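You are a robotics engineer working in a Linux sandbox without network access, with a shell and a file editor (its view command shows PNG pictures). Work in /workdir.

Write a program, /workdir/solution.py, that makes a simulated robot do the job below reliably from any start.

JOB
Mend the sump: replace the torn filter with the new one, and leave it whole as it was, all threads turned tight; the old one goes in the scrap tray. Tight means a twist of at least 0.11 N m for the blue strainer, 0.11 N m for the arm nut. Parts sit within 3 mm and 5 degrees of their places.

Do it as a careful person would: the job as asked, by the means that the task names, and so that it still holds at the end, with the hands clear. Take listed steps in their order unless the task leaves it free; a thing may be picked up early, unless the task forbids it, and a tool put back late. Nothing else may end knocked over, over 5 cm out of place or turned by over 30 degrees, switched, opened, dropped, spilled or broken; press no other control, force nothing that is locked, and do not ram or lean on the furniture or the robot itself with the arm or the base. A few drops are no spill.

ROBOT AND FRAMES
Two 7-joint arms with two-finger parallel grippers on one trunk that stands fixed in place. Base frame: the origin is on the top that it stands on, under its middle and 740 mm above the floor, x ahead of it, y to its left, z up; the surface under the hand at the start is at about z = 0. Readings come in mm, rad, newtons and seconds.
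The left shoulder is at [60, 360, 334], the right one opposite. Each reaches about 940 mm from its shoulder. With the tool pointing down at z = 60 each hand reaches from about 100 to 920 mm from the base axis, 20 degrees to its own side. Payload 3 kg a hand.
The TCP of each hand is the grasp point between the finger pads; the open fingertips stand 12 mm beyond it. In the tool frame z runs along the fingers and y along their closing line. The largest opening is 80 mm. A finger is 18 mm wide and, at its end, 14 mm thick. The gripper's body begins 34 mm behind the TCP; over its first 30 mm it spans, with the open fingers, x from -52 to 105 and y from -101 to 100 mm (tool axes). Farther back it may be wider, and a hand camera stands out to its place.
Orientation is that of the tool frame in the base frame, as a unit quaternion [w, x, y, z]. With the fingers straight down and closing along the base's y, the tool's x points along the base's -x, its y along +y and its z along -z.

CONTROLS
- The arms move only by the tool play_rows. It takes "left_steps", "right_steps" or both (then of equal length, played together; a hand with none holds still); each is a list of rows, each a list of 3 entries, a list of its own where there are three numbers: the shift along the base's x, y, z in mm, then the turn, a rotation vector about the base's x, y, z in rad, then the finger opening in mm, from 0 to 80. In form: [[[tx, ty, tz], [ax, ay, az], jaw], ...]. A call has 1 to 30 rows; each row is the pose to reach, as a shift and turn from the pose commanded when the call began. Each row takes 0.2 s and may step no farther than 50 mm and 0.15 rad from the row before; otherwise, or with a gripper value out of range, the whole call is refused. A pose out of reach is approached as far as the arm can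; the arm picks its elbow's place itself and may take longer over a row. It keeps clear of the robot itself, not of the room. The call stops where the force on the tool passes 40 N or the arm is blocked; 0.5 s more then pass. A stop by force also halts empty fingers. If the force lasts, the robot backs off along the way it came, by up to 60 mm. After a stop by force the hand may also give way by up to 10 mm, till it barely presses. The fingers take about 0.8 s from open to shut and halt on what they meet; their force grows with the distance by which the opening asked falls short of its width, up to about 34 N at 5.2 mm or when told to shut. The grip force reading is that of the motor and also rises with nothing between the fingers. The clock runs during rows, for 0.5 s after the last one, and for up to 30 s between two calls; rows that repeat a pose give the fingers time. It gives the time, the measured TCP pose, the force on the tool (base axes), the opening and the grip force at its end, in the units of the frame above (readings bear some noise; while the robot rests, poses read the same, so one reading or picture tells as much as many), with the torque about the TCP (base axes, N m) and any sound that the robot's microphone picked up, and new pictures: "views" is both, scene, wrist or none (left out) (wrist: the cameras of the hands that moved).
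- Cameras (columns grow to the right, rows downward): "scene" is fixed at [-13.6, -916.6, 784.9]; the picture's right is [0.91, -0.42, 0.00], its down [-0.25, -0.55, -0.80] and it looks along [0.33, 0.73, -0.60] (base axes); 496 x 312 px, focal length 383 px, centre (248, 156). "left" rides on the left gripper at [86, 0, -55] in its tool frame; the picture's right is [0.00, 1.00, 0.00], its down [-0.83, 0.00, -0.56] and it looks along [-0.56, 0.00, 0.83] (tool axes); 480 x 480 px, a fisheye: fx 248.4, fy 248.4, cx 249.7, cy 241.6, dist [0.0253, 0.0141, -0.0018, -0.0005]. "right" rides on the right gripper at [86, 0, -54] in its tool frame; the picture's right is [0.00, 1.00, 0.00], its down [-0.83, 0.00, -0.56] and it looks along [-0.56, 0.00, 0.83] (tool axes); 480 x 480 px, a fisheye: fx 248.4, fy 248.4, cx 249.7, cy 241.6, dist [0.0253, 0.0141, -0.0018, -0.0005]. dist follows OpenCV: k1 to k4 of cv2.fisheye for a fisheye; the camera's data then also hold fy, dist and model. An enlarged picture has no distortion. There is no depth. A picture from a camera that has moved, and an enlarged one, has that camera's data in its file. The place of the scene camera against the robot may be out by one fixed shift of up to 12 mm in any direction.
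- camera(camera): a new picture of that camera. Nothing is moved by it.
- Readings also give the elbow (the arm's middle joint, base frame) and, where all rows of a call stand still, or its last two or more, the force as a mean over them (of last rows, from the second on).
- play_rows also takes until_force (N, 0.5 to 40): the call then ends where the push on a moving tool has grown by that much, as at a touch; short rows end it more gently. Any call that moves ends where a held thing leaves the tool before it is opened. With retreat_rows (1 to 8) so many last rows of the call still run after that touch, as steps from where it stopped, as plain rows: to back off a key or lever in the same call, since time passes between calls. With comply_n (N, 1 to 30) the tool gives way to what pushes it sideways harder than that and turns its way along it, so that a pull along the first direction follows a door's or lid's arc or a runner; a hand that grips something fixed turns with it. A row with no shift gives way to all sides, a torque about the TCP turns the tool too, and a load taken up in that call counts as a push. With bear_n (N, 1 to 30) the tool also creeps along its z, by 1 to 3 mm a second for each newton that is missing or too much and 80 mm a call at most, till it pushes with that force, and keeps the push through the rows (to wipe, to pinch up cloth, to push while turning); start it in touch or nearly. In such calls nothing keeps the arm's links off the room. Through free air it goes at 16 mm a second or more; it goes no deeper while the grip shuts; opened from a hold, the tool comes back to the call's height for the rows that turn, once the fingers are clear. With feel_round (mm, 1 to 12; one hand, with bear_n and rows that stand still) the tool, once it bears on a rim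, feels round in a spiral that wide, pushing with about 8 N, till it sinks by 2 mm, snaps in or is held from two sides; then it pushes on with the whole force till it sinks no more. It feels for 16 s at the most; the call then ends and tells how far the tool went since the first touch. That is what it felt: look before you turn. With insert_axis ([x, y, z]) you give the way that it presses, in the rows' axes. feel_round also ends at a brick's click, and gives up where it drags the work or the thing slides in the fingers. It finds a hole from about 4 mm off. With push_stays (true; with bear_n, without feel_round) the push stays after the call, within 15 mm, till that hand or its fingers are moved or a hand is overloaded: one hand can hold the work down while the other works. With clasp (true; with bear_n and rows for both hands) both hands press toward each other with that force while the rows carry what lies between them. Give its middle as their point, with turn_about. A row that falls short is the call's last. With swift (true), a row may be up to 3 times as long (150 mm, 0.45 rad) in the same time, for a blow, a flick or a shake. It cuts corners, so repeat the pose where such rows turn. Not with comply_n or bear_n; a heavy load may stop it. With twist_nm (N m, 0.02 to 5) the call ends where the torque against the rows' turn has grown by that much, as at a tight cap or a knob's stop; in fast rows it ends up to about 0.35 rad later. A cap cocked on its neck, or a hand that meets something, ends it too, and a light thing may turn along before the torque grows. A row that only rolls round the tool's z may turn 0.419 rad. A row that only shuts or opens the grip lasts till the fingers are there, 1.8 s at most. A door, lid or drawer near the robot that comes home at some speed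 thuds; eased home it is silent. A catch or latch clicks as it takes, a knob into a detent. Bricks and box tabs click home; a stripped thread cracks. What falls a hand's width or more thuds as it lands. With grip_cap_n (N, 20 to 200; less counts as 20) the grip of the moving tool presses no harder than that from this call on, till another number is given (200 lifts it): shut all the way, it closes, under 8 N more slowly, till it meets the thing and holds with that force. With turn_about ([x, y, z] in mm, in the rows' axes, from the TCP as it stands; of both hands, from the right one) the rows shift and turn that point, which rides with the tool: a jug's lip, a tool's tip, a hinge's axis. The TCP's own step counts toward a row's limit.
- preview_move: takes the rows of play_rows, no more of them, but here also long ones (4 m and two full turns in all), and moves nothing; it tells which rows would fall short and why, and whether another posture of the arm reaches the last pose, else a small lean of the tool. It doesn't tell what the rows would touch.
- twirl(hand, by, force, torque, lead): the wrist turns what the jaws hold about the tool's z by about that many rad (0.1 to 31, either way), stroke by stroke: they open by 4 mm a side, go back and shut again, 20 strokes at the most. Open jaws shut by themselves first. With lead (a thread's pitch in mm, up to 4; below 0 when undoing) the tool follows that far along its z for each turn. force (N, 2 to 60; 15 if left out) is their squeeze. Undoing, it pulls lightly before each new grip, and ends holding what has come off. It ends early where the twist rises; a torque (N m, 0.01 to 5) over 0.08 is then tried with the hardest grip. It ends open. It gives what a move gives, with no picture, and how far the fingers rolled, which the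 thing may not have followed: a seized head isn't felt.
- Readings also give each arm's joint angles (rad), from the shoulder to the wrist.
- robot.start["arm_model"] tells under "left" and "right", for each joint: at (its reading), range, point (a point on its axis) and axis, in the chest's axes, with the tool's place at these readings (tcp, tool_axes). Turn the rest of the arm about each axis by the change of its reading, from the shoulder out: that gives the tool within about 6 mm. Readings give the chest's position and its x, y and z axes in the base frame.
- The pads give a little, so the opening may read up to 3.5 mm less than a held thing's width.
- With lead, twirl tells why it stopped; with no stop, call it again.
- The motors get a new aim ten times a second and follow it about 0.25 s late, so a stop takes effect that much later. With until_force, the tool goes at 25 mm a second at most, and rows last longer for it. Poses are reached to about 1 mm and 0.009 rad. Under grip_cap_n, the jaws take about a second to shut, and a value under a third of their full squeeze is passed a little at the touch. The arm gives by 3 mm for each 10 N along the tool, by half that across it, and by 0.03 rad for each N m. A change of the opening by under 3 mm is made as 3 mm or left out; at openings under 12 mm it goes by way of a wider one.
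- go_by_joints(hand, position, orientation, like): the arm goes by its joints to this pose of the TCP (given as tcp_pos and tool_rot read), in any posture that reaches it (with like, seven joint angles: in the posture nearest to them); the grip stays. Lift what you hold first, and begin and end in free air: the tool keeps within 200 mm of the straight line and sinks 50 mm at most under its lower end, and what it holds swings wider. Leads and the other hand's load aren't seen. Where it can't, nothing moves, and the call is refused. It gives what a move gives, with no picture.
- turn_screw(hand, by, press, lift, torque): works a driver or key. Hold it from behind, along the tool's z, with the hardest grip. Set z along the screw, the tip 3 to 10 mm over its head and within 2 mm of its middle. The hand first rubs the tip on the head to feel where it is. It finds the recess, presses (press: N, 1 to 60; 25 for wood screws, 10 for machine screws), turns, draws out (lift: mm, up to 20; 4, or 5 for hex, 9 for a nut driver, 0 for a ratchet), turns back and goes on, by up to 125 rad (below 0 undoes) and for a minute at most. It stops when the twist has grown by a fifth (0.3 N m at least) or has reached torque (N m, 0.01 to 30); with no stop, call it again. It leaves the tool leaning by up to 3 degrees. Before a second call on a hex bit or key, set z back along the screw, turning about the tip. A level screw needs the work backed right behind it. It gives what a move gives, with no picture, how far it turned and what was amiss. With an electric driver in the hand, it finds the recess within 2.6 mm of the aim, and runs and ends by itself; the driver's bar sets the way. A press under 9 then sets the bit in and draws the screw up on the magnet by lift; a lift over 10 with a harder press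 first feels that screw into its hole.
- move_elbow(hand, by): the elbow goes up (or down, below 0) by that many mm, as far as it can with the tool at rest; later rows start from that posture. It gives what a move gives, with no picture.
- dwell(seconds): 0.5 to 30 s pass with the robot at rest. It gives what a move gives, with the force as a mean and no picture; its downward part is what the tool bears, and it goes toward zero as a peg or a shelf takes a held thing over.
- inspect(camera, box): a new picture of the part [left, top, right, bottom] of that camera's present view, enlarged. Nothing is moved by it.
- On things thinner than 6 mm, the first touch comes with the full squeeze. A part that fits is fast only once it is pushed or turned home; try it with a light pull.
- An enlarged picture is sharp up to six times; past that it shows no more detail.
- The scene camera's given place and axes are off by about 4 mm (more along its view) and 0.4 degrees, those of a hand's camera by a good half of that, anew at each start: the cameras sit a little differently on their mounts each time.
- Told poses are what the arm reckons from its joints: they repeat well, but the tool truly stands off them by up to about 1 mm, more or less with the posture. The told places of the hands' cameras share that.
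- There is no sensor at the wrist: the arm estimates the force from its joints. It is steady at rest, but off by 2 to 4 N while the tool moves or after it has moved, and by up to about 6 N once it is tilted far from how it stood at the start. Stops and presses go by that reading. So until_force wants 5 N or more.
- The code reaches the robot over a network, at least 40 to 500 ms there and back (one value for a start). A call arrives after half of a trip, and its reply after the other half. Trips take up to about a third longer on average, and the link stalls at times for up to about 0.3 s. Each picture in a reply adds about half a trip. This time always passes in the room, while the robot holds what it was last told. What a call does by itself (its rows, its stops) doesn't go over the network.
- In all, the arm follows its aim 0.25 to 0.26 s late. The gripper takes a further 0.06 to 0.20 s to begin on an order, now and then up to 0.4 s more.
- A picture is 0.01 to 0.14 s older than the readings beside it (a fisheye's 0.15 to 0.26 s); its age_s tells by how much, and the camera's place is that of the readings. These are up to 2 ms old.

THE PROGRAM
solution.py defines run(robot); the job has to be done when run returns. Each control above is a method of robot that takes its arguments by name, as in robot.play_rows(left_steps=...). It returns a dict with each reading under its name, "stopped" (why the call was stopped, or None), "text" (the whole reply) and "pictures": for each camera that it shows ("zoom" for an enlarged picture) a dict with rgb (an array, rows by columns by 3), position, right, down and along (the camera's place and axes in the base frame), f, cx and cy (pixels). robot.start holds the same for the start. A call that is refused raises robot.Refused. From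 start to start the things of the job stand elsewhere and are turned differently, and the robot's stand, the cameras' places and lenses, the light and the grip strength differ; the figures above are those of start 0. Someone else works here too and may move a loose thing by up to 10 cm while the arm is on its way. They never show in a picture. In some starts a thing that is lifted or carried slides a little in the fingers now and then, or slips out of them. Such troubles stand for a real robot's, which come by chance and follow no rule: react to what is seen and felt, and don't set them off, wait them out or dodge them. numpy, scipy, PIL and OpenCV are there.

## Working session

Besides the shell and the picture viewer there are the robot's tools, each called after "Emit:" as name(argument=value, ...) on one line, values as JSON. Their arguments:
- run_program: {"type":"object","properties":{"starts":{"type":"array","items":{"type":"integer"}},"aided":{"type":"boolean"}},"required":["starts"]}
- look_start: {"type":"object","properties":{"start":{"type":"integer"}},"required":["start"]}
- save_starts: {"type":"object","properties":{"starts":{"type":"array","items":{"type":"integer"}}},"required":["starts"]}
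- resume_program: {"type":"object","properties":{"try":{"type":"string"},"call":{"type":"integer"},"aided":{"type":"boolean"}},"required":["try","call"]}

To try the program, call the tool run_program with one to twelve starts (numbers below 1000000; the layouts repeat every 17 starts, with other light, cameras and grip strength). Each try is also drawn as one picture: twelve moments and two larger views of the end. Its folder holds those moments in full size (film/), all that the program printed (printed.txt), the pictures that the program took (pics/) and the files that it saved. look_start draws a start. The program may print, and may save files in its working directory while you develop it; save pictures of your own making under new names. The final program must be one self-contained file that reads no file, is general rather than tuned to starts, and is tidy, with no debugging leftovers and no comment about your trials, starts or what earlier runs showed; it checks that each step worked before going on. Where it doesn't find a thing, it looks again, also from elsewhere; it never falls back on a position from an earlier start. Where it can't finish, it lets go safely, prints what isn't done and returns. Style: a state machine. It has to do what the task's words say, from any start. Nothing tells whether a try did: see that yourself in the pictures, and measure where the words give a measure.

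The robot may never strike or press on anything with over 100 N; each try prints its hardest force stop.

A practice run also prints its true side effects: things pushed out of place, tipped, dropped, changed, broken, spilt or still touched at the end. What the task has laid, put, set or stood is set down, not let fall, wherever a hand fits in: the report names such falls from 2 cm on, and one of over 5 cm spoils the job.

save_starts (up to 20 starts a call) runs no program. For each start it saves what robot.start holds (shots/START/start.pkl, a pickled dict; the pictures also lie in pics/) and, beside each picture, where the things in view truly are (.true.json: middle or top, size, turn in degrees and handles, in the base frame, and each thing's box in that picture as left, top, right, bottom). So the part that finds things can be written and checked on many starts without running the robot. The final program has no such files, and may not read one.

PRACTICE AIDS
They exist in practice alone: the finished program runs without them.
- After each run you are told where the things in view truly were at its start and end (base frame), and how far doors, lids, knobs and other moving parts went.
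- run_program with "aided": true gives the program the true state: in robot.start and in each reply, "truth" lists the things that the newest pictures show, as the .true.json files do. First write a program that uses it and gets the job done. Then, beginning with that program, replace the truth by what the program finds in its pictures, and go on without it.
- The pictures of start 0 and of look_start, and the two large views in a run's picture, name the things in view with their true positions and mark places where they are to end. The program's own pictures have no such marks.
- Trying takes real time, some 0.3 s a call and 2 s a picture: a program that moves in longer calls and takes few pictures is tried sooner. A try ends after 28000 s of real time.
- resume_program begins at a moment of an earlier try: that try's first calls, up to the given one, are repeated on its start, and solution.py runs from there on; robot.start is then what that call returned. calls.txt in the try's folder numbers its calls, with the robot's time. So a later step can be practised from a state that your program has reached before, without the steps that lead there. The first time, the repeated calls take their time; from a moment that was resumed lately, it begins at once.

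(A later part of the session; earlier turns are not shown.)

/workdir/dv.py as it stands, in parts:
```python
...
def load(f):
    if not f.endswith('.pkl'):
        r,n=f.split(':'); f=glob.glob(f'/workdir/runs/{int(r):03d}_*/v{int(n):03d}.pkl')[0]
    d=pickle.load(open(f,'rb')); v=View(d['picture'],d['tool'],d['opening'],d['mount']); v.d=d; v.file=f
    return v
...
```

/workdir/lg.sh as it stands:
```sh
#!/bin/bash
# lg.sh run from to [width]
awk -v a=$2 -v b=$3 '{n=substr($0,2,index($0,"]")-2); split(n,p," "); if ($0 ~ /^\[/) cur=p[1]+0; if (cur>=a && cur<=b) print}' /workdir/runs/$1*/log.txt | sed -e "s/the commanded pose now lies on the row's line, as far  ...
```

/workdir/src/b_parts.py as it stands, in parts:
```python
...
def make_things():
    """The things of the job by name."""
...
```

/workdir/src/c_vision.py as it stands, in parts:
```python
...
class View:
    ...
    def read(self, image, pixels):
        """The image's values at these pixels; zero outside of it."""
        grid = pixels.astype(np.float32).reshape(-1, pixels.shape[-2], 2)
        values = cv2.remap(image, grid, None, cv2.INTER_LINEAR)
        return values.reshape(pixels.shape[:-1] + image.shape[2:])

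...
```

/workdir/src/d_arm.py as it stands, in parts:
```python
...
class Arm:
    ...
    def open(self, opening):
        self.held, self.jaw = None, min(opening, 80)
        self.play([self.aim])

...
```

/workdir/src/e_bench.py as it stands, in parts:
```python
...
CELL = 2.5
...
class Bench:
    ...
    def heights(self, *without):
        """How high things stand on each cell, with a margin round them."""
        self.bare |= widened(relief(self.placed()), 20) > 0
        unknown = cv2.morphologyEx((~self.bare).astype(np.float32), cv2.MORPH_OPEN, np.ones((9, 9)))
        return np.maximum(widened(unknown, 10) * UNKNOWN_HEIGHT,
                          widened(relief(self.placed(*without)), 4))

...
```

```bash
        """The tool pose that puts the held part at this place in the sump, by one picture of both."""
        view = self.check_grip(arm)
        sump, share, _ = self.fit_sump([view], arm.sump, arm.load(), freedom=NEARLY_LEVEL, reaches=(4, 3, 2.5))
        error = (apply(sump, place[:3, 3] + [0, 0, arm.held.entry]) - apply(arm.sump, place[:3, 3])) * [1, 1, 0]
        if share < 0.4 or np.linalg.norm(error) > 4:
            error = np.zeros(3)
        return pose(error) @ arm.sump @ place @ inverse(arm.grip.pose)

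    def insert(self, arm):
        """Lower the held part into its seat, or on to the start of its thread."""
        thing = arm.held
        yaw = thing.seat_yaws[0] if thing.seat_yaws else 0
        if thing.pitch:
            yaw = self.stroke_yaws(arm, thing)[1] - yaw_of(arm.sump)
        place, entry = lifted(thing.seat @ flat(0, 0, 0, yaw), thing.thread), thing.entry - thing.thread
        tool = arm.sump @ place @ inverse(arm.grip.pose)
        self.travel(arm, tool, tool)
        for x, y in PROBES:
            if x == y == 0:
                tool = self.line_up(arm, place)
            z = tool[2, 3]
            if arm.aim[2, 3] > z + entry + 12:
                arm.move(lifted(tool, arm.aim[2, 3] - z))
                if arm.feel(z + entry + 5):
                    break
            arm.settle(pose((x, y, entry + 5)) @ tool)
            if arm.feel(z - 7) and abs(arm.tool[2, 3] - z) < 3:
                thing.undone = thing.thread
                return
            if arm.feel(z + entry + 5, force=15):
                break
        raise Trouble(f"the {thing.name} doesn't go into its seat")
EOF
cat > src/h_job.py <<'EOF'


# ---------------------------------------------------------------------------------------------
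# The job
# ---------------------------------------------------------------------------------------------

class State(Enum):
    SURVEY = "look the bench over"
    FIND = "find the {}"
    TAKE_OFF = "take the {} off the sump"
    STAND_UP = "stand the {} up"
    SCRAP = "put the {} in the scrap tray"
    PUT_IN = "put the {} in its place"
    CHECK = "check the work"
    RECOVER = "free the hands"
    DONE = "rest"


ORDER = ("torn filter", "filter", "steel screen", "blue strainer", "spray arm", "arm nut")
MOST_VISITS = {State.FIND: 5, State.CHECK: 4, State.RECOVER: 40}    # to one state with one thing
USUAL_VISITS = 10


class Job(Fitter):
    def __init__(self, robot):
        super().__init__(robot)
        self.parts = [self.things[name] for name in ORDER]
        self.checked = False

    def next_state(self):
        """What is to be done next, as things stand, and with which thing."""
        if not self.kept_free:
            return State.SURVEY, None
        for thing in (self.tray, *self.parts):
            if thing.pose is None:
                return State.FIND, thing
        to_do = [part for part in self.parts if not part.fitted]
        if not to_do:
            return State.DONE if self.checked else State.CHECK, None
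        self.checked, due = False, to_do[0]
        scrap = due is self.parts[0]
        covering = [part for part in self.parts[self.parts.index(due) + 1:] if part.seated]
        if covering and (due.seated or not scrap):
            return State.TAKE_OFF, covering[-1]
        if not due.is_upright():
            return State.STAND_UP, due
        return State.SCRAP if scrap else State.PUT_IN, due

    def survey(self, _):
        if not self.bench.bare.any():
            for arm in self.arms:
                self.study(View(self.robot.start["pictures"][arm.side], arm.tool, arm.opening, arm.mount), arm)
        for arm, lookout in zip(self.arms, (0, 1)):
            if arm.sump is None:
                self.travel(arm, self.lookouts(arm)[lookout])
                self.look(arm)
                if self.sump.pose is None:
                    self.find(self.sump)
                self.measure_sump(arm)
        for thing in (self.tray, self.things["filter"]):
            if thing.pose is None:
                self.find(thing)
        both = [Stance(arm, thing.grips[0]) for arm in self.arms]
        self.kept_free = [self.bench.spot(thing, thing.rests[0], both, self.sump.pose[:3, 3])[:3, 3]]

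    def clear_away(self, thing):
        self.put_aside(self.fetch(thing))

    def scrap(self, thing):
        arm = self.fetch(thing, lifted(self.tray.pose, TRAY_FLOOR))
        for _ in range(3):
            where = lifted(self.tray.pose, TRAY_FLOOR)
            tool = self.bench.stance(arm, thing, arm.grip, where, self.bench.heights()).tool
            if tool is None:
                break
            self.travel(arm, lifted(tool, 110), tool)
            self.sight(arm, self.tray)
            if gap(self.tray.pose, where) < 15:
                self.set_down(arm, lifted(self.tray.pose, TRAY_FLOOR))
                thing.fitted = self.in_tray(thing.pose, thing)
                return
        raise Trouble(f"the {arm.side} hand doesn't get to the scrap tray")

    def put_in(self, thing):
        arm = self.fetch(thing, self.sump.pose @ thing.seat, in_sump=True)
        self.insert(arm)
        if thing.pitch:
            self.screw_in(arm)
        thing.seated, thing.fell = True, False
        self.note_sump(self.sump.pose)
        self.withdraw(arm)
        self.travel(arm, lifted(arm.aim, 30))
        if not self.is_in_seat(self.look(arm), thing):
            thing.lose(thing.pose, fell=True)
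            raise Trouble(f"the {thing.name} hasn't stayed in its seat")
        thing.fitted = True

    def check(self, _):
        """See that the torn filter lies in the tray and the outer parts sit, and clear the hands away."""
        arm, torn = self.handiest(self.tray.pose[:3, 3]), self.parts[0]
        self.travel(arm, self.viewpoint(arm, self.tray.pose[:3, 3], 0, 200))
        self.sight(arm, self.tray)
        self.sight(arm, torn)
        torn.fitted = self.in_tray(torn.pose, torn)
        arm, views = self.handiest(self.sump.pose[:3, 3]), []
        for roll in (60, -60):
            self.travel(arm, self.viewpoint(arm, self.sump.pose[:3, 3], roll, 230))
            views.append(self.look(arm))
        for part in self.parts[2:]:
            part.fitted = any(self.is_in_seat(view, part) for view in views)
        for arm in self.arms:
            self.retire(arm)
        self.checked = True

    def recover(self, _):
        """Let go of what stands on something, set down what is carried, and lift the hands clear."""
        for arm in self.arms:
            if arm.held and arm.held.pose is None:
                arm.feel(arm.aim[2, 3] + 25, force=20, step=5)
                self.put_aside(arm)
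            elif arm.aim[2, 3] < 200:
                self.withdraw(arm)

    def work(self, state, thing):
        """Do the work of this state. Returns the next state and its thing."""
        steps = {State.SURVEY: self.survey, State.FIND: self.find, State.TAKE_OFF: self.clear_away,
                 State.STAND_UP: self.clear_away, State.SCRAP: self.scrap, State.PUT_IN: self.put_in,
                 State.CHECK: self.check, State.RECOVER: self.recover}
        try:
            steps[state](thing)
        except (Trouble, self.robot.Refused) as trouble:
            print(f"Trouble: {trouble}.")
            return State.RECOVER, None
        return self.next_state()

    def give_up(self, state, thing):
        print(f"Giving up: can't {state.value.format(thing and thing.name)}.")
        for arm in self.arms:
            try:
                if arm.held and arm.held.pose is None:
                    arm.feel(0)
                if arm.held:
                    self.withdraw(arm)
                self.retire(arm)
            except (Trouble, self.robot.Refused) as trouble:
                print(f"Trouble: {trouble}.")
        print("Not in place:", ", ".join(part.name for part in self.parts if not part.fitted) or "nothing")


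def run(robot):
    job, visits = Job(robot), Counter()
    state, thing = job.next_state()
    while state is not State.DONE:
        visits[state, thing] += 1
        if visits[state, thing] > MOST_VISITS.get(state, USUAL_VISITS):
            job.give_up(state, thing)
            return
        state, thing = job.work(state, thing)
    print("The sump is mended.")
EOF
python3 - <<'EOF'
p='/workdir/src/b_parts.py'; s=open(p).read()
s=s.replace("SPINDLE_Y, WELL_Y = -45.0, 40.0\n","SPINDLE_Y, WELL_Y = -45.0, 40.0\nTRAY_FLOOR = 4.0\n")
s=s.replace("block(-60, 60, -50, 50, 0, 4), *frame(63, 53, 4, 4, 27.5)","block(-60, 60, -50, 50, 0, TRAY_FLOOR), *frame(63, 53, 4, TRAY_FLOOR, 27.5)")
s=s.replace('''    def in_sump(self):
''','''    def motion(self, before, after):
        """What takes it from one pose to the other; a spin that makes no difference is left out."""
        if self.spins(before) and before[:3, 2] @ after[:3, 2] > 0.99:
            return pose(after[:3, 3] - before[:3, 3])
        return after @ inverse(before)

    def in_sump(self):
''')
open(p,'w').write(s)
EOF
cat > build.sh <<'EOF'
#!/bin/bash
# usage: build.sh final | build.sh [resume-state.pkl] [hook.py]
cd /workdir
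if [ "$1" = final ]; then cat src/[a-y]_*.py > solution.py
else (cat src/[a-y]_*.py; echo; echo "RESUME = '${1:+/workdir/$1}'"; echo "HOOK = '${2:+/workdir/$2}'"; cat src/z_dev.py) > solution.py; fi
python3 -m py_compile solution.py && wc -l solution.py
EOF
cat > src/z_dev.py <<'EOF'


# ======================= dev layer (not part of the final program) =======================
import pickle, os, traceback, time, sys, builtins
DEV = dict(n=0, clock=0.0, job=None, state=None, truth=None, log=None, visits=None)
def dlog(*a):
    DEV['log'].write(f"[{DEV['n']:3d} {DEV['clock']:6.1f}] " + ' '.join(str(x) for x in a) + '\n'); DEV['log'].flush()
def dpose(T):
    if T is None: return 'None'
    return '(%.1f %.1f %.1f y%.1f l%.1f)' % (*T[:3, 3], yaw_of(T), lean_of(T))
def dtool(T): return '(%.1f %.1f %.1f y%.1f l%.1f)' % (*T[:3, 3], yaw_of(T), 180 - lean_of(T)) if T is not None else 'None'
class Proxy:
    def __init__(s, r): s.r = r; s.start = r.start; s.Refused = r.Refused
    def __getattr__(s, name):
        f = getattr(s.r, name)
        def call(**kw):
            DEV['n'] += 1
            try: rep = f(**kw)
            except Exception as e:
                dlog(name, 'REFUSED', e); raise
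            DEV['clock'] = rep.get('clock', DEV['clock'])
            if 'truth' in rep and rep.get('pictures'): DEV['truth'] = rep['truth']
            h = 'left' if 'left_steps' in kw or kw.get('hand') == 'left' else 'right'
            extra = [x[:230] for x in rep['text'].split('\n') if not x.startswith(('left_', 'right_', 'clock', 'chest', 'stops so', 'head pan')) and 'joints allow' not in x]
            if h + '_tcp_pos' in rep and name != 'camera':
                q = rep[h + '_tool_rot']; T = pose(rep[h + '_tcp_pos'], Rotation.from_quat([*q[1:], q[0]]).as_rotvec())
                opts = {k: v for k, v in kw.items() if not k.endswith('_steps') and k not in ('position', 'orientation', 'like', 'hand')}
                dlog('   ', sys._getframe(2 if name == 'play_rows' else 1).f_code.co_name, h[0], len(kw.get(h + '_steps', [])), opts or '', dtool(T), 'F', rep.get(h + '_mean force', rep[h + '_force']), 'Tz', rep[h + '_wrist_torque'][2], 'o', rep[h + '_opening'], 'J', [round(x, 1) for x in rep[h + '_joint angles']], extra or '')
            elif name != 'camera' and 'every row is in reach' not in rep['text']: dlog('   ', name, extra)
            return rep
        return call
def dtruth():
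    t = DEV['truth']
    return {x['name']: x for x in (t['things'] if isinstance(t, dict) else t or []) if 'centre' in x}
def dtrue(name):
    t = dtruth().get(name)
    return f"TRUE {t['centre']} y{t['yaw']} t{t.get('tilt')} {t.get('foot_top_z')}" if t else ''
_photo = Arm.photograph
def photograph(self):
    v = _photo(self); job = DEV['job']; f = sys._getframe(1); names = []
    while f and len(names) < 3:
        if f.f_code.co_name not in ('g', 'look'): names.append(f.f_code.co_name)
        f = f.f_back
    pickle.dump(dict(picture=v.picture, tool=v.tool, opening=v.opening, mount=self.mount, side=self.side, truth=dtruth(), state=DEV['state'], who=names[0], callers=names,
                     poses={k: t.pose for k, t in job.things.items()}, last={k: t.last for k, t in job.things.items()}, undone={k: t.undone for k, t in job.things.items()},
                     seated=[k for k, t in job.things.items() if t.seated], held=self.held and self.held.name, grip=self.grip and self.grip.pose, sump=self.sump),
                open(f"v{DEV['n']:03d}.pkl", 'wb'))
    held = self.held and self.held.name
    dlog('  photo', '<'.join(names), *([held, 'believed', dpose(self.carried()), dtrue(held)] if held else []))
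    return v
Arm.photograph = photograph
def dshow(x):
    if isinstance(x, Thing): return x.name + ':' + dpose(x.pose)
    if isinstance(x, Arm): return x.side
    if isinstance(x, Stance): return f'<{x.arm.side} {dtool(x.tool)} {x.cost:.2f}>'
    if isinstance(x, np.ndarray): return dpose(x) if x.shape == (4, 4) else str(np.round(x, 1))
    if isinstance(x, (list, tuple)): return '[' + ', '.join(dshow(y) for y in x) + ']'
    if isinstance(x, float): return '%.2f' % x
    return '.' if isinstance(x, (View, Shape)) else str(x)
def traced(cls, name):
    f = getattr(cls, name)
    def g(self, *a, **k):
        t0 = time.process_time(); r = f(self, *a, **k)
        names = [x.name for x in a if isinstance(x, Thing)] if name.startswith(('sight', 'find', 'locate', 'is_in_seat')) else []
        dlog(' ', name, dshow(a), '->', dshow(r), '%.1fs' % (time.process_time() - t0), *[dtrue(n) for n in names])
        return r
    setattr(cls, name, g)
for _c, _names in ((Job, 'plan sight locate fit_sump fetch set_down insert seen_in_hand line_up unscrew screw_in is_in_seat find_on_sump'), (Bench, 'spot')):
    for _n in _names.split():
        if hasattr(_c, _n): traced(_c, _n)
DYN = 'pose last fell seated undone fitted'.split()
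def dsave(job, state, thing):
    d = dict(state=state.name, thing=thing and thing.name, n=DEV['n'], things={k: {a: getattr(t, a) for a in DYN} for k, t in job.things.items()}, bare=np.packbits(job.bench.bare),
             job={k: v for k, v in job.__dict__.items() if k in ('kept_free', 'checked')},
             arms=[{k: (v.name if isinstance(v, Thing) else v.__dict__ if isinstance(v, Grip) else v) for k, v in a.__dict__.items() if k != 'robot'} for a in job.arms])
    pickle.dump(d, open(f"state{DEV['n']:03d}.pkl", 'wb'))
_work = Job.work
def work(self, state, thing):
    DEV['state'] = state.name + ' ' + (thing.name if thing else ''); dsave(self, state, thing); dlog('STATE', DEV['state'])
    return _work(self, state, thing)
Job.work = work
_init, _next, _run = Job.__init__, Job.next_state, run
def init(job, robot):
    _init(job, robot); DEV['job'] = job
    if RESUME:
        d = pickle.load(open(RESUME, 'rb')); DEV['n'] = d['n']; job.__dict__.update(d['job'])
        job.bench.bare = np.unpackbits(d['bare'])[:job.bench.bare.size].reshape(job.bench.bare.shape).astype(bool)
        for k, x in d['things'].items(): job.things[k].__dict__.update(x)
        for a, x in zip(job.arms, d['arms']):
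            a.__dict__.update(x); a.held = job.things.get(a.held); a.grip = a.grip and Grip(**a.grip)
        DEV['first'] = State[d['state']], job.things.get(d['thing'])
    if HOOK: exec(open(HOOK).read(), dict(globals(), job=job, robot=robot))
Job.__init__ = init
Job.next_state = lambda job: DEV.pop('first', None) or _next(job)
def run(robot):
    DEV['log'] = open('log.txt', 'w')
    robot = Proxy(robot)
    if RESUME:
        s0 = pickle.load(open('/workdir/shots/0/start.pkl', 'rb')); robot.start = dict(s0, **{k: v for k, v in robot.start.items() if k != 'pictures'})
    globals()['print'] = lambda *a, **k: (dlog('PRINT', *a), builtins.print(f"@{DEV['n']} {DEV['state']}:", *a, **k))
    try: _run(robot)
    except SystemExit: pass
    except Exception:
        dlog(traceback.format_exc()); print('CRASH', traceback.format_exc().strip().split('\n')[-1][:200])
EOF
sed -i 's/grey=(200,200,200)/plain=(200,200,200)/' dv.py
./build.sh && python3 -m pyflakes solution.py 2>/dev/null | head
```

```text
1792 solution.py
```

Emit:
run_program(starts=[23,25,30], aided=true)

```text
start 23: the program ran to its end; ended at 809 s after 490 calls; force stops 0; side effects: none; picture: runs/024_start23/film.png
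truly, at the start (base frame, mm): filter middle [254.0, -283.0, 29.0], turned -134.0 degrees; steel screen middle [320.0, -50.0, 81.0], turned -90.0 degrees; spray arm middle [320.0, -95.0, 123.0], turned -90.0 degrees; blue strainer middle [320.0, -10.0, 72.0], turned -90.0 degrees; arm nut middle [320.0, -95.0, 146.0], turned -90.0 degrees; scrap tray top [407.0, -386.0, 4.0], turned -61.0 degrees; sump leaflet middle [526.0, 269.0, 133.0], turned -91.0 degrees; scrap tray middle [407.0, -386.0, 14.0], turned -61.0 degrees
truly, at the end (base frame, mm): steel screen middle [320.0, -50.0, 81.0], turned -90.0 degrees; spray arm middle [321.0, -94.0, 123.0], turned -90.0 degrees; blue strainer middle [320.0, -10.0, 72.0], turned -147.0 degrees; arm nut middle [320.0, -95.0, 146.0], turned -1.0 degrees; torn filter middle [410.0, -385.0, 33.0], turned -122.0 degrees; scrap tray top [407.0, -386.0, 4.0], turned -61.0 degrees
@235 SCRAP torn filter: Trouble: the torn filter slipped in the left hand.
@490 CHECK : The sump is mended.

start 25: the program ran to its end; ended at 908 s after 522 calls; force stops 1, the hardest at 40 N; side effects: none; picture: runs/024_start25/film.png
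truly, at the start (base frame, mm): filter middle [266.0, -239.0, 29.0], turned 58.0 degrees; steel screen middle [320.0, -50.0, 81.0], turned -90.0 degrees; spray arm middle [320.0, -95.0, 123.0], turned -90.0 degrees; blue strainer middle [320.0, -10.0, 72.0], turned -90.0 degrees; arm nut middle [320.0, -95.0, 146.0], turned -90.0 degrees; scrap tray top [404.0, -423.0, 4.0], turned -67.0 degrees; sump leaflet middle [536.0, 243.0, 133.0], turned -92.0 degrees; scrap tray middle [404.0, -423.0, 14.0], turned -67.0 degrees
truly, at the end (base frame, mm): steel screen middle [320.0, -50.0, 81.0], turned -90.0 degrees; spray arm middle [320.0, -94.0, 123.0], turned -90.0 degrees; blue strainer middle [320.0, -10.0, 72.0], turned -7.0 degrees; arm nut middle [320.0, -95.0, 146.0], turned -8.0 degrees; torn filter middle [408.0, -425.0, 33.0], turned -127.0 degrees; scrap tray top [404.0, -423.0, 4.0], turned -67.0 degrees
@242 SCRAP torn filter: Trouble: the torn filter slipped in the left hand.
@522 CHECK : The sump is mended.

start 30: the program ran to its end; ended at 891 s after 520 calls; force stops 0; side effects: none; picture: runs/024_start30/film.png
truly, at the start (base frame, mm): filter middle [192.0, -229.0, 29.0], turned 29.0 degrees; steel screen middle [370.0, -200.0, 81.0], turned -90.0 degrees; spray arm middle [370.0, -245.0, 123.0], turned -90.0 degrees; blue strainer middle [370.0, -160.0, 72.0], turned -90.0 degrees; arm nut middle [370.0, -245.0, 146.0], turned -90.0 degrees; scrap tray top [302.0, -497.0, 4.0], turned 158.0 degrees; scrap tray middle [302.0, -497.0, 14.0], turned 158.0 degrees; sump leaflet middle [602.0, 72.0, 133.0], turned -98.0 degrees
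truly, at the end (base frame, mm): steel screen middle [370.0, -200.0, 81.0], turned -90.0 degrees; spray arm middle [371.0, -245.0, 123.0], turned -90.0 degrees; blue strainer middle [370.0, -160.0, 72.0], turned -95.0 degrees; arm nut middle [370.0, -245.0, 146.0], turned 7.0 degrees; torn filter middle [304.0, -497.0, 33.0], turned 156.0 degrees; scrap tray top [302.0, -497.0, 4.0], turned 158.0 degrees
@520 CHECK : The sump is mended.
```

```bash
cd /workdir && ./lg.sh 024_start23 205 275 | sed 's/ J \[[^]]*\]//' | cut -c1-210
```

```text
[205 325.0] follow r 19 (320.1 -52.1 132.4 y90.2 l0.1) F [0.22,0.83,1.35] Tz 0.04 o 69.8 
[206 326.4] follow r 4 (320.5 -52.0 110.4 y90.0 l0.1) F [-0.3,1.5,1.6] Tz 0.23 o 69.8 
[207 328.4] feel r 7 {uf: 7.0} (320.1 -51.7 88.1 y90.2 l0.1) F [-0.9,-0.5,1.2] Tz 0.11 o 69.8 
[208 330.2] shut_on r 2 (320.1 -51.6 88.1 y90.2 l0.1) F [-0.89,-0.76,1.61] Tz 0.21 o 49.7 
[209 334.4] feel r 18 {uf: 20} (320.0 -51.7 169.0 y90.2 l0.1) F [-0.3,0.3,-2.1] Tz 0.02 o 49.7 
[209 334.4] fetch [steel screen:None] -> right 0.3s
[209 334.4] spot [steel screen:None,(0.0 0.0 0.0 y-90.0 l0.0),[<right None inf>],[320.4 -52.1 169.5],[[510. -70. 0.]]] -> (290.0 230.0 0.0 y-0.0 l0.0) 0.2s
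[211 339.7] follow r 22 (290.0 227.0 90.2 y90.2 l0.1) F [-0.04,-0.62,-0.87] Tz 0.06 o 49.7 
[212 339.7] photo check_grip<set_down<put_aside steel screen believed (290.0 230.0 72.7 y0.2 l0.1) TRUE [290.0,229.0,83.0] y-90.0 t0 [72.0,93.0]
[212 339.7] seen_in_hand [.,right] -> [(290.0 229.7 72.9 y-0.1 l0.3),0.86] 0.0s
[213 344.8] feel r 22 {uf: 7.0} (289.8 227.5 17.7 y90.2 l0.1) F [-0.1,0.5,1.2] Tz 0.08 o 49.7 ["row 22: FORCE; "]
[214 345.9] open r 1 (289.8 227.5 17.6 y90.2 l0.1) F [-0.05,0.99,-0.07] Tz 0.1 o 61.7 
[215 346.7] feel r 1 {uf: 5} (289.9 227.6 15.6 y90.2 l0.1) F [-0.6,-0.8,3.6] Tz 0.15 o 61.7 
[216 347.7] open r 1 (290.0 228.1 15.6 y90.2 l0.1) F [-0.28,0.57,3.86] Tz 0.1 o 75.6 
[217 349.8] feel r 8 {uf: 12} (289.9 227.5 46.2 y90.2 l0.2) F [-0.8,0.1,-0.9] Tz 0.09 o 75.6 
[219 351.1] follow r 3 (290.3 227.0 86.4 y90.2 l0.2) F [0.35,1.51,1.06] Tz 0.07 o 75.6 
[220 351.1] photo sight<set_down<put_aside
[220 351.1] sight [right,steel screen:(289.3 230.3 0.0 y-0.1 l0.0)] -> None 0.1s TRUE [289.0,229.0,11.0] y-90.0 t0 [0.0,21.0]
[220 351.1] set_down [right,(290.0 230.0 0.0 y-0.0 l0.0)] -> None 0.4s
[220 351.1] STATE SCRAP torn filter
[220 351.1] plan [torn filter:(320.0 -9.2 12.0 y-0.1 l0.0),(408.5 -386.7 4.0 y118.7 l0.0),False] -> [<left (320.0 -9.2 64.0 y-90.1 l0.0) 0.00>,<right (408.5 -386.7 56.0 y40.6 l0.0) 0.02>] 0.
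[222 357.2] follow r 26 (479.9 -360.1 449.8 y-0.0 l0.0) F [-1.48,1.67,-0.22] Tz 0.03 o 75.6 
[223 361.5] swing r 0 (-117.6 -740.5 449.6 y-114.9 l0.2) F [0.2,0.6,1.3] Tz 0.05 o 75.6 
[224 363.8] swing l 0 (479.6 360.7 450.6 y-0.1 l0.3) F [-1.4,-1.3,-0.9] Tz -0.04 o 59.0 
[226 369.7] follow l 22 (320.3 -9.6 108.9 y-90.1 l0.1) F [-0.23,0.49,-0.38] Tz 0.09 o 68.2 
[227 370.7] follow l 2 (320.1 -9.7 90.1 y-90.0 l0.1) F [-2.4,-0.2,-0.3] Tz 0.01 o 68.2 
[228 372.8] feel l 8 {uf: 7.0} (320.0 -9.2 63.9 y-90.1 l0.1) F [-0.6,-1.1,-0.4] Tz 0.22 o 68.2 
[229 374.5] shut_on l 2 (320.0 -9.2 64.0 y-90.1 l0.1) F [-0.62,-1.15,-0.31] Tz 0.22 o 47.3 
[230 378.4] feel l 17 {uf: 20} (320.2 -9.6 142.4 y-90.1 l0.1) F [0.7,-1.2,0.6] Tz -0.2 o 47.3 
[230 378.4] spot [torn filter:None,(0.0 0.0 0.0 y-0.0 l0.0),[<left (320.0 -9.2 64.0 y-90.1 l0.0) 0.00>,<right (408.5 -386.7 56.0 y40.6 l0.0) 0.02>],[320. -9.2 142. ]] -> (510.0 -70.0 0.0 y-0
[232 381.8] follow l 13 (510.1 -69.8 264.8 y-88.5 l0.3) F [-0.09,-1.29,-1.11] Tz 0.06 o 47.3 
[233 381.8] photo check_grip<set_down<fetch torn filter believed (510.1 -70.1 212.8 y-88.5 l0.3) TRUE [510.0,-71.0,241.0] y-89.0 t0 [213.0,270.0]
[233 381.8] seen_in_hand [.,left] -> [(510.0 -71.2 211.6 y-88.5 l0.4),0.81] 0.0s
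[234 385.7] feel l 30 {uf: 7.0} (510.3 -70.1 202.8 y-88.5 l0.2) F [-2.0,-3.4,2.3] Tz 0.1 o 17.8 ['heard: thud','row 17: the held thing left the tool; the co
[235 388.3] after_slip r 0 {'seconds': 2} (-117.2 -740.6 449.6 y-114.7 l0.1) F [0.4,0.31,0.8] Tz 0.04 o 75.6 
[235 388.3] PRINT Trouble: the torn filter slipped in the left hand.
[235 388.3] STATE RECOVER 
[235 388.3] STATE FIND torn filter
[237 390.8] follow l 9 (510.2 -71.2 249.9 y-88.5 l0.2) F [-0.23,-0.98,0.21] Tz 0.24 o 0.0 
[238 390.8] photo find<work<work
[238 390.8] locate [.,torn filter:(512.2 -72.1 -0.0 y58.7 l0.0),[510.2 -71.3 149.4],250,[]] -> True 0.3s TRUE [512.0,-73.0,29.0] y-85.0 t0 [0.0,57.0]
[238 390.8] STATE SCRAP torn filter
[238 390.8] plan [torn filter:(512.2 -72.1 -0.0 y58.7 l0.0),(408.5 -386.7 4.0 y118.7 l0.0),False] -> [<right (512.2 -72.1 52.0 y77.5 l0.0) 0.00>,None] 0.0s
[240 395.8] follow l 19 (479.7 360.7 450.3 y0.1 l0.3) F [-1.45,-1.26,0.45] Tz -0.07 o 0.0 
[241 397.6] swing l 0 (423.6 570.0 450.7 y29.7 l0.0) F [0.8,-0.8,-1.4] Tz 0.03 o 0.0 
[242 401.7] swing r 0 (480.1 -359.5 449.8 y0.2 l0.3) F [0.7,-0.5,0.5] Tz 0.03 o 75.6 
[244 405.0] follow r 13 (512.2 -72.1 161.7 y77.3 l0.2) F [-0.2,-0.6,1.16] Tz 0.11 o 67.7 
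[245 405.0] photo sight<approach<fetch
[245 405.0] locate [.,torn filter:(512.5 -72.6 -0.0 y73.8 l0.0),[512.5 -72.6 -0. ],160,[]] -> True 0.3s TRUE [512.0,-73.0,29.0] y-85.0 t0 [0.0,57.0]
[245 405.0] sight [right,torn filter:(512.5 -72.6 -0.0 y73.8 l0.0)] -> None 0.4s TRUE [512.0,-73.0,29.0] y-85.0 t0 [0.0,57.0]
[247 407.2] follow r 5 (512.2 -72.0 92.1 y77.3 l0.2) F [0.01,0.58,0.81] Tz 0.16 o 67.7 
[248 407.2] photo sight<approach<fetch
[248 407.2] locate [.,torn filter:(512.2 -72.7 -0.0 y155.5 l0.0),[512.2 -72.7 -0. ],160,[]] -> True 0.2s TRUE [512.0,-73.0,29.0] y-85.0 t0 [0.0,57.0]
[248 407.2] sight [right,torn filter:(512.2 -72.7 -0.0 y155.5 l0.0)] -> None 0.2s TRUE [512.0,-73.0,29.0] y-85.0 t0 [0.0,57.0]
[249 408.5] follow r 2 (512.3 -72.7 78.4 y77.3 l0.2) F [-0.3,-0.1,0.5] Tz 0.21 o 67.7 
[250 410.6] feel r 8 {uf: 7.0} (511.7 -73.2 52.1 y77.3 l0.2) F [0.5,0.6,1.3] Tz 0.1 o 67.7 
[251 412.5] shut_on r 2 (511.7 -73.2 52.1 y77.3 l0.2) F [0.36,0.46,1.18] Tz 0.11 o 46.1 
[252 412.5] photo grasp<fetch<scrap torn filter believed (511.6 -73.2 0.1 y77.3 l0.2) TRUE [512.0,-73.0,29.0] y-85.0 t0 [0.0,57.0]
[252 412.5] seen_in_hand [.,right] -> [(512.5 -71.6 -0.4 y77.3 l0.6),0.79] 0.0s
[253 414.0] feel r 4 {uf: 20} (512.1 -72.7 64.0 y77.3 l0.2) F [0.0,0.2,-1.4] Tz -0.08 o 46.1 
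[253 414.0] fetch [torn filter:None,(408.5 -386.7 4.0 y118.7 l0.0)] -> right 1.0s
[255 417.7] follow r 15 (408.0 -386.8 165.5 y41.0 l0.3) F [0.41,0.95,0.47] Tz 0.03 o 46.1 
[256 417.7] photo sight<scrap<work torn filter believed (407.8 -386.8 113.5 y41.0 l0.3) TRUE [408.0,-387.0,142.0] y-122.0 t0 [113.0,171.0]
[256 417.7] sight [right,scrap tray:(409.8 -385.6 -0.0 y116.7 l0.0)] -> None 0.1s TRUE [407.0,-386.0,14.0] y-61.0 t0 [0.0,28.0]
[258 419.2] follow r 3 (409.7 -385.5 124.5 y40.7 l0.3) F [-0.38,0.45,0.25] Tz -0.06 o 46.1 
[259 419.2] photo check_grip<set_down<scrap torn filter believed (409.5 -385.7 72.5 y40.7 l0.3) TRUE [410.0,-385.0,101.0] y-122.0 t0 [72.0,130.0]
[259 419.2] seen_in_hand [.,right] -> [(410.6 -384.6 72.1 y40.8 l0.1),0.86] 0.0s
[260 424.0] feel r 21 {uf: 7.0} (409.5 -385.4 56.0 y40.7 l0.3) F [-0.6,0.0,1.0] Tz 0.07 o 46.1 ["row 20: FORCE; "]
[261 425.1] open r 1 (409.5 -385.4 56.0 y40.7 l0.3) F [-0.51,0.12,0.12] Tz 0.06 o 60.0 
[262 425.9] feel r 1 {uf: 5} (409.8 -385.4 52.2 y40.7 l0.3) F [-0.4,-0.5,1.7] Tz -0.11 o 60.0 
[263 426.9] open r 1 (409.8 -385.4 52.2 y40.7 l0.3) F [-0.48,-0.34,1.7] Tz -0.11 o 73.9 
[264 429.0] feel r 8 {uf: 12} (409.5 -385.8 83.8 y40.7 l0.3) F [0.3,-0.6,-0.5] Tz 0.08 o 73.9 
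[266 430.3] follow r 3 (409.6 -385.7 115.5 y40.7 l0.3) F [-0.42,1.4,0.3] Tz 0.08 o 73.9 
[267 430.3] photo sight<set_down<scrap
[267 430.3] sight [right,torn filter:(409.9 -384.8 4.0 y101.7 l0.0)] -> None 0.1s TRUE [410.0,-385.0,33.0] y-122.0 t0 [4.0,61.0]
[267 430.3] set_down [right,(409.8 -385.6 4.0 y116.7 l0.0)] -> None 0.3s
[267 430.3] STATE PUT_IN filter
[267 430.3] plan [filter:(252.2 -281.6 -0.0 y18.2 l0.0),(320.0 -9.2 12.0 y-0.1 l0.0),True] -> [<left (252.2 -281.6 52.0 y-118.3 l0.0) 0.70>,None] 0.0s
[269 433.6] follow r 12 (479.3 -360.2 450.1 y-0.1 l0.1) F [-1.61,0.86,-1.2] Tz 0.18 o 73.9 
[270 437.5] swing r 0 (-118.0 -740.5 449.9 y-114.9 l0.0) F [1.6,0.2,-0.6] Tz 0.08 o 73.9 
[271 439.9] swing l 0 (479.6 360.1 450.0 y0.1 l0.3) F [-0.5,-0.3,0.7] Tz 0.08 o 0.0 
[273 446.1] follow l 24 (252.6 -281.2 161.9 y-118.3 l0.0) F [-0.57,-0.41,0.52] Tz 0.02 o 68.2 
[274 446.1] photo sight<approach<fetch
[274 446.1] sight [left,filter:(254.6 -281.6 -0.0 y101.3 l0.0)] -> None 0.1s TRUE [254.0,-283.0,29.0] y-134.0 t0 [0.0,57.0]
```

```bash
cd /workdir && ./lg.sh 024_start25 228 275 | sed 's/ J \[[^]]*\]//' | cut -c1-210; grep -n "40 N\|force on the tool passed\|passes" runs/024_start25/log.txt | cut -c1-300
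```

```text
[228 380.9] follow r 3 (526.4 -610.0 85.8 y-0.1 l0.2) F [-0.13,-1.18,-1.38] Tz -0.05 o 76.4 
[229 380.9] photo sight<set_down<put_aside
[229 380.9] sight [right,steel screen:(530.9 -610.8 0.0 y-90.1 l0.0)] -> None 0.1s TRUE [531.0,-610.0,11.0] y180.0 t0 [0.0,21.0]
[229 380.9] set_down [right,(530.0 -610.0 0.0 y-90.0 l0.0)] -> None 0.4s
[229 380.9] STATE SCRAP torn filter
[229 380.9] plan [torn filter:(320.5 -9.5 12.0 y-0.0 l0.0),(407.7 -425.3 4.0 y117.1 l0.0),False] -> [<left (320.5 -9.5 64.0 y-90.0 l0.0) 0.00>,<right (407.7 -425.3 56.0 y34.3 l0.0) 0.00>] 0.
[231 385.0] follow r 14 (479.6 -359.9 449.8 y-0.1 l0.2) F [0.72,-1.27,-0.81] Tz -0.03 o 76.4 
[232 389.2] swing r 0 (-117.6 -740.5 450.0 y-115.0 l0.4) F [-0.5,-1.4,-1.5] Tz -0.17 o 76.4 
[233 390.9] swing l 0 (480.0 359.3 450.2 y0.1 l0.4) F [-0.8,1.3,-1.4] Tz -0.13 o 59.3 
[235 396.2] follow l 22 (320.4 -10.0 108.8 y-90.0 l0.3) F [-1.0,-0.21,-2.44] Tz 0.08 o 68.0 
[236 397.3] follow l 2 (320.2 -10.4 89.6 y-90.0 l0.4) F [-1.0,1.2,-0.6] Tz 0.02 o 68.0 
[237 398.4] follow l 2 (320.9 -9.3 89.7 y-90.0 l0.5) F [-0.1,-0.2,-1.7] Tz 0.09 o 68.0 
[238 399.4] follow l 2 (320.8 -9.3 89.7 y-89.8 l0.4) F [0.6,-0.7,-1.7] Tz 0.01 o 68.0 
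[239 401.7] feel l 8 {uf: 7.0} (320.4 -9.1 63.8 y-89.8 l0.2) F [0.5,1.4,-2.0] Tz 0.13 o 68.0 
[240 403.1] shut_on l 2 (320.4 -9.1 63.8 y-89.8 l0.4) F [0.56,1.37,-1.92] Tz 0.1 o 47.1 
[241 405.1] feel l 17 {uf: 20} (320.5 -9.4 95.6 y-90.0 l0.3) F [0.5,0.9,-1.2] Tz -0.08 o 10.3 ['row 7: the held thing left the tool; the commanded pose is n
[242 407.8] after_slip r 0 {'seconds': 2} (-117.7 -740.4 449.9 y-114.9 l0.3) F [0.37,-1.14,-1.56] Tz -0.17 o 76.4 
[242 407.8] PRINT Trouble: the torn filter slipped in the left hand.
[242 407.8] STATE RECOVER 
[243 410.0] feel l 8 {uf: 12} (320.7 -8.9 127.4 y-89.8 l0.2) F [0.3,0.8,-1.0] Tz -0.09 o 0.0 
[243 410.0] STATE FIND torn filter
[245 412.1] follow l 6 (320.1 -9.4 250.1 y-99.8 l0.2) F [-0.21,0.81,-0.57] Tz -0.15 o 0.0 
[246 412.1] photo find<work<work
[246 412.1] locate [.,torn filter:None,[320.4 -9.3 43.6],250,[]] -> False 0.1s TRUE [321.0,-10.0,41.0] y-88.0 t0 [12.0,69.0]
[246 412.1] locate [.,torn filter:None,[334.7 74.9 303.1],600,[]] -> False 0.4s TRUE [321.0,-10.0,41.0] y-88.0 t0 [12.0,69.0]
[246 412.1] is_in_seat [.,torn filter:None] -> True 0.0s TRUE [321.0,-10.0,41.0] y-88.0 t0 [12.0,69.0]
[246 412.1] STATE SCRAP torn filter
[246 412.1] plan [torn filter:(320.5 -9.5 12.0 y-0.0 l0.0),(407.7 -425.3 4.0 y117.1 l0.0),False] -> [<left (320.5 -9.5 64.0 y-90.0 l0.0) 0.00>,<right (407.7 -425.3 56.0 y34.3 l0.0) 0.00>] 0.
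[248 415.2] follow l 7 (319.9 -9.3 109.0 y-90.0 l0.1) F [-0.06,0.23,-2.1] Tz 0.06 o 67.6 
[249 416.2] follow l 2 (320.6 -9.5 89.7 y-90.0 l0.1) F [-0.4,0.8,-1.3] Tz 0.13 o 67.6 
[250 418.5] feel l 8 {uf: 7.0} (320.4 -9.6 64.2 y-90.0 l0.1) F [0.2,1.4,-1.1] Tz 0.09 o 67.6 
[251 420.4] shut_on l 2 (320.4 -9.6 64.1 y-90.0 l0.1) F [0.13,1.39,-0.99] Tz 0.11 o 47.1 
[252 424.5] feel l 17 {uf: 20} (320.8 -9.4 141.8 y-90.2 l0.1) F [0.2,0.0,-2.6] Tz -0.15 o 47.1 
[252 424.5] spot [torn filter:None,(0.0 0.0 0.0 y-0.0 l0.0),[<left (320.5 -9.5 64.0 y-90.0 l0.0) 0.00>,<right (407.7 -425.3 56.0 y34.3 l0.0) 0.00>],[320.5 -9.5 142. ]] -> (510.0 -90.0 0.0 y-
[254 428.1] follow l 13 (510.2 -89.4 264.8 y-90.2 l0.1) F [0.06,-0.01,-1.06] Tz -0.12 o 47.1 
[255 428.1] photo check_grip<set_down<fetch torn filter believed (510.1 -89.5 212.8 y-90.2 l0.1) TRUE [510.0,-90.0,241.0] y-85.0 t0 [213.0,270.0]
[255 428.1] seen_in_hand [.,left] -> [(510.4 -90.3 211.5 y-90.2 l0.3),0.75] 0.0s
[256 435.0] feel l 30 {uf: 7.0} (509.9 -90.1 147.5 y-90.2 l0.1) F [0.0,1.4,-0.7] Tz 0.04 o 47.1 
[257 441.1] feel l 26 {uf: 7.0} (510.3 -90.7 52.0 y-90.2 l0.1) F [0.4,0.4,0.1] Tz 0.03 o 47.1 ["row 26: FORCE; "]
[258 442.3] open l 1 (510.4 -90.7 51.9 y-90.2 l0.1) F [0.61,0.28,-0.25] Tz 0.05 o 60.0 
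[259 443.2] feel l 1 {uf: 5} (510.2 -90.7 48.0 y-90.2 l0.1) F [-0.2,1.3,-1.4] Tz 0.07 o 60.0 
[260 444.2] open l 1 (510.2 -90.6 47.9 y-90.2 l0.1) F [-0.22,1.3,-1.38] Tz 0.05 o 74.1 
[261 446.5] feel l 8 {uf: 12} (509.6 -90.1 80.0 y-90.2 l0.1) F [0.7,0.9,-2.6] Tz -0.05 o 74.1 
[263 449.0] follow l 8 (509.6 -90.0 265.0 y-90.2 l0.1) F [0.97,0.64,-1.89] Tz -0.05 o 74.1 
[264 449.0] photo sight<set_down<fetch
[264 449.0] sight [left,torn filter:(510.9 -91.2 -0.0 y-34.3 l0.0)] -> None 0.1s TRUE [510.0,-91.0,29.0] y-85.0 t0 [0.0,57.0]
[264 449.0] set_down [left,(510.0 -90.0 0.0 y-0.0 l0.0)] -> None 0.4s
[264 449.0] plan [torn filter:(510.9 -91.2 -0.0 y-34.3 l0.0),(407.7 -425.3 4.0 y117.1 l0.0),False] -> [<right (510.9 -91.2 52.0 y75.8 l0.0) 0.00>,None] 0.0s
[266 454.1] follow l 19 (480.0 360.3 450.5 y0.0 l0.2) F [-0.02,0.41,-0.89] Tz -0.15 o 74.1 
[267 455.9] swing l 0 (423.6 570.3 449.8 y30.3 l0.1) F [0.4,0.1,-0.6] Tz -0.04 o 74.1 
[268 460.1] swing r 0 (479.9 -359.7 449.6 y0.0 l0.2) F [1.8,-2.3,0.6] Tz -0.04 o 76.4 
[270 463.6] follow r 13 (510.5 -91.5 161.8 y75.8 l0.2) F [1.13,-1.1,0.08] Tz -0.08 o 68.4 
[271 463.6] photo sight<approach<fetch
[271 463.6] sight [right,torn filter:(510.9 -92.4 -0.0 y89.8 l0.0)] -> None 0.1s TRUE [510.0,-91.0,29.0] y-85.0 t0 [0.0,57.0]
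[273 465.8] follow r 5 (510.8 -91.2 91.6 y75.8 l0.2) F [0.44,-1.85,-1.0] Tz 0.01 o 68.4 
[274 465.8] photo sight<approach<fetch
[274 465.8] sight [right,torn filter:(510.5 -92.3 -0.0 y-135.0 l0.0)] -> None 0.1s TRUE [510.0,-91.0,29.0] y-85.0 t0 [0.0,57.0]
[275 467.2] follow r 2 (510.8 -92.0 77.9 y75.8 l0.2) F [0.1,-1.2,0.7] Tz 0.01 o 68.4 
212:[201  329.6]     feel l 21 {'until_force': 7.0} (350.0 170.0 48.9 y-18.3 l0.2) F [-0.6, 1.3, -2.1] Tz -0.05 o 32.3 J [0.6, 0.2, -0.0, 2.9, 0.0, 0.1, 0.2] ['stopped in row 20 (left hand): the force on the tool passed its limit at 40 N (the readings are from after the stop); the commanded pose is 
```

View /workdir/runs/024_start25/film.png

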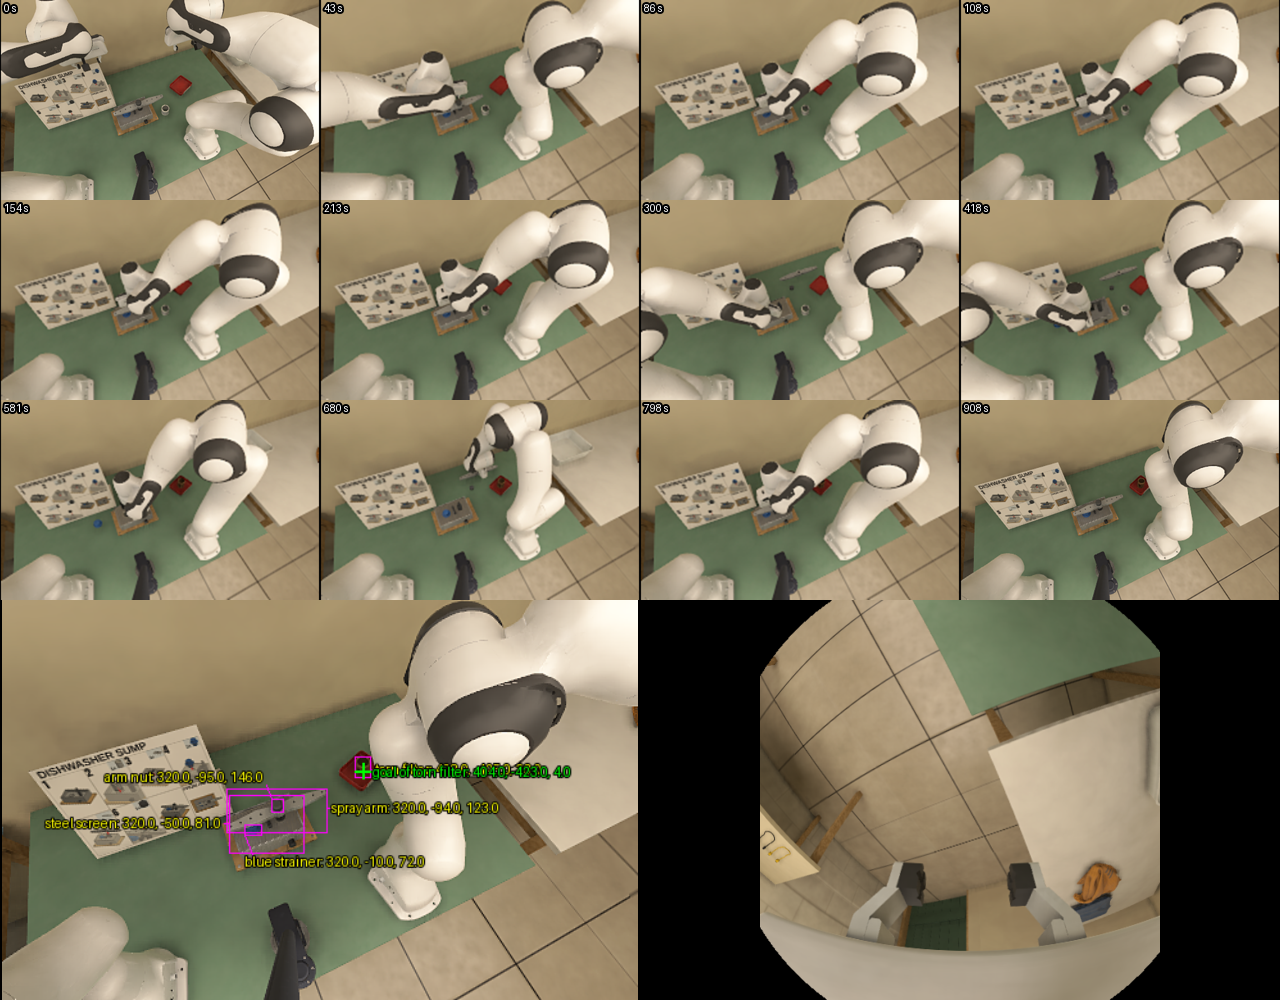

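```bash
cd /workdir && ./lg.sh 024_start25 196 208 330; cat > bare.py <<'EOF'
import pickle,sys,glob
for f in ['a_geom','b_parts','c_vision','d_arm','e_bench']: exec(open(f'/workdir/src/{f}.py').read())
ims=[]
for f in sys.argv[1:]:
    d=pickle.load(open(f,'rb')); T=make_things()
    for k,x in d['things'].items(): T[k].__dict__.update(x)
    class A: pass
    arms=[]
    for x in d['arms']: a=A(); a.shoulder=x['shoulder']; arms.append(a)
    b=Bench(T,arms); b.bare=np.unpackbits(d['bare'])[:b.bare.size].reshape(b.bare.shape).astype(bool)
    h=b.heights(); im=np.zeros(h.shape+(3,),np.uint8); im[...,1]=90; im[h>0]=np.clip(h[h>0]*1.2+70,0,255)[:,None]; im[h>280]=(60,60,160); im[b.columns]=(200,0,0)
    for x in range(0,900,100): im[int((x+150)/CELL),::4]=255
    for y in range(-900,901,100): im[::4,int((y+950)/CELL)]=255
    ims.append(im[::-1,::-1])
while len(ims)%2: ims.append(ims[0]*0)
cv2.imwrite('/tmp/m.png',np.vstack([np.hstack(ims[i:i+2]) for i in range(0,len(ims),2)]))
EOF
ls runs/024_start*/state2[0-9]*.pkl; python3 bare.py runs/024_start23/state220.pkl runs/024_start25/state229.pkl $(ls runs/024_start30/state2*.pkl | head -1)
```

```text
[196 318.6] feel l 5 {uf: 9} (321.2 -9.6 102.6 y-45.3 l0.5) F [-0.9,1.7,-1.7] Tz -0.17 o 32.3 J [0.8,0.2,0.1,2.6,-0.1,0.4,0.2] 
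[196 318.6] unscrew [left] -> None 0.1s
[197 322.1] feel l 14 {uf: 20} (320.3 -9.6 168.3 y-45.3 l0.5) F [-0.9,2.3,-2.1] Tz -0.31 o 32.3 J [0.8,0.0,0.2,2.5,-0.0,0.6,0.2] 
[197 322.1] fetch [blue strainer:None] -> left 0.3s
[197 322.1] spot [blue strainer:None,(0.0 0.0 0.0 y-0.0 l0.0),[<left None inf>],[320.5 -9.5 168. ],[[510. -90. 0.]]] -> (350.0 170.0 0.0 y-0.0 l0.0) 0.1s
[199 324.7] follow l 8 (349.9 169.6 118.0 y-18.3 l0.3) F [-0.4,0.77,-1.63] Tz -0.12 o 32.3 J [0.6,-0.1,0.0,2.9,-0.0,0.4,0.3] 
[200 324.7] photo check_grip<set_down<put_aside blue strainer believed (349.9 169.9 73.0 y-18.3 l0.3) TRUE [351.0,169.0,94.0] y-64.0 t0 [69.0,119.0]
[200 324.7] seen_in_hand [.,left] -> [(351.8 169.0 68.3 y-18.3 l2.2),0.79] 0.0s
[201 329.6] feel l 21 {uf: 7.0} (350.0 170.0 48.9 y-18.3 l0.2) F [-0.6,1.3,-2.1] Tz -0.05 o 32.3 J [0.6,0.2,-0.0,2.9,0.0,0.1,0.2] ['row 20: the force on the tool passed its limit at 40 N (the readings are from after the stop); the commanded pose is now the measured one']
[202 330.7] open l 1 (350.0 170.0 48.9 y-18.3 l0.2) F [-0.35,0.69,-2.39] Tz -0.05 o 45.2 J [0.6,0.2,-0.0,2.9,0.0,0.1,0.2] 
[203 331.6] feel l 1 {uf: 5} (349.8 170.0 44.9 y-18.3 l0.2) F [-0.5,1.3,-0.7] Tz -0.04 o 45.2 J [0.6,0.2,-0.0,2.9,0.0,0.1,0.2] 
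[204 332.6] open l 1 (349.8 170.1 44.9 y-18.3 l0.2) F [-0.5,1.36,-0.7] Tz -0.03 o 59.3 J [0.6,0.2,-0.0,2.9,0.0,0.1,0.2] 
[205 334.9] feel l 8 {uf: 12} (350.0 170.3 76.4 y-18.3 l0.2) F [-1.4,1.5,-1.6] Tz -0.15 o 59.3 J [0.6,0.1,-0.1,2.9,0.0,0.2,0.3] 
[207 336.7] follow l 5 (349.8 170.3 105.5 y-18.3 l0.2) F [-0.68,-0.02,-1.73] Tz -0.17 o 59.3 J [0.6,-0.1,-0.1,2.9,-0.0,0.3,0.3] 
[208 336.7] photo sight<set_down<put_aside
[208 336.7] sight [left,blue strainer:(350.1 170.1 0.0 y-85.4 l0.0)] -> None 0.1s TRUE [351.0,169.0,25.0] y-64.0 t0 [0.0,50.0]
[208 336.7] set_down [left,(350.0 170.0 0.0 y-0.0 l0.0)] -> None 0.4s
[208 336.7] STATE TAKE_OFF steel screen
[208 336.7] plan [steel screen:(320.4 -49.5 70.0 y-0.0 l0.0),None,False] -> [<right (320.4 -52.5 87.5 y90.0 l0.0) 0.00>,None] 0.0s
runs/024_start23/state220.pkl
runs/024_start23/state235.pkl
runs/024_start23/state238.pkl
runs/024_start23/state267.pkl
runs/024_start23/state293.pkl
runs/024_start25/state208.pkl
runs/024_start25/state229.pkl
runs/024_start25/state242.pkl
runs/024_start25/state243.pkl
runs/024_start25/state246.pkl
runs/024_start25/state293.pkl
runs/024_start30/state211.pkl
runs/024_start30/state261.pkl
```

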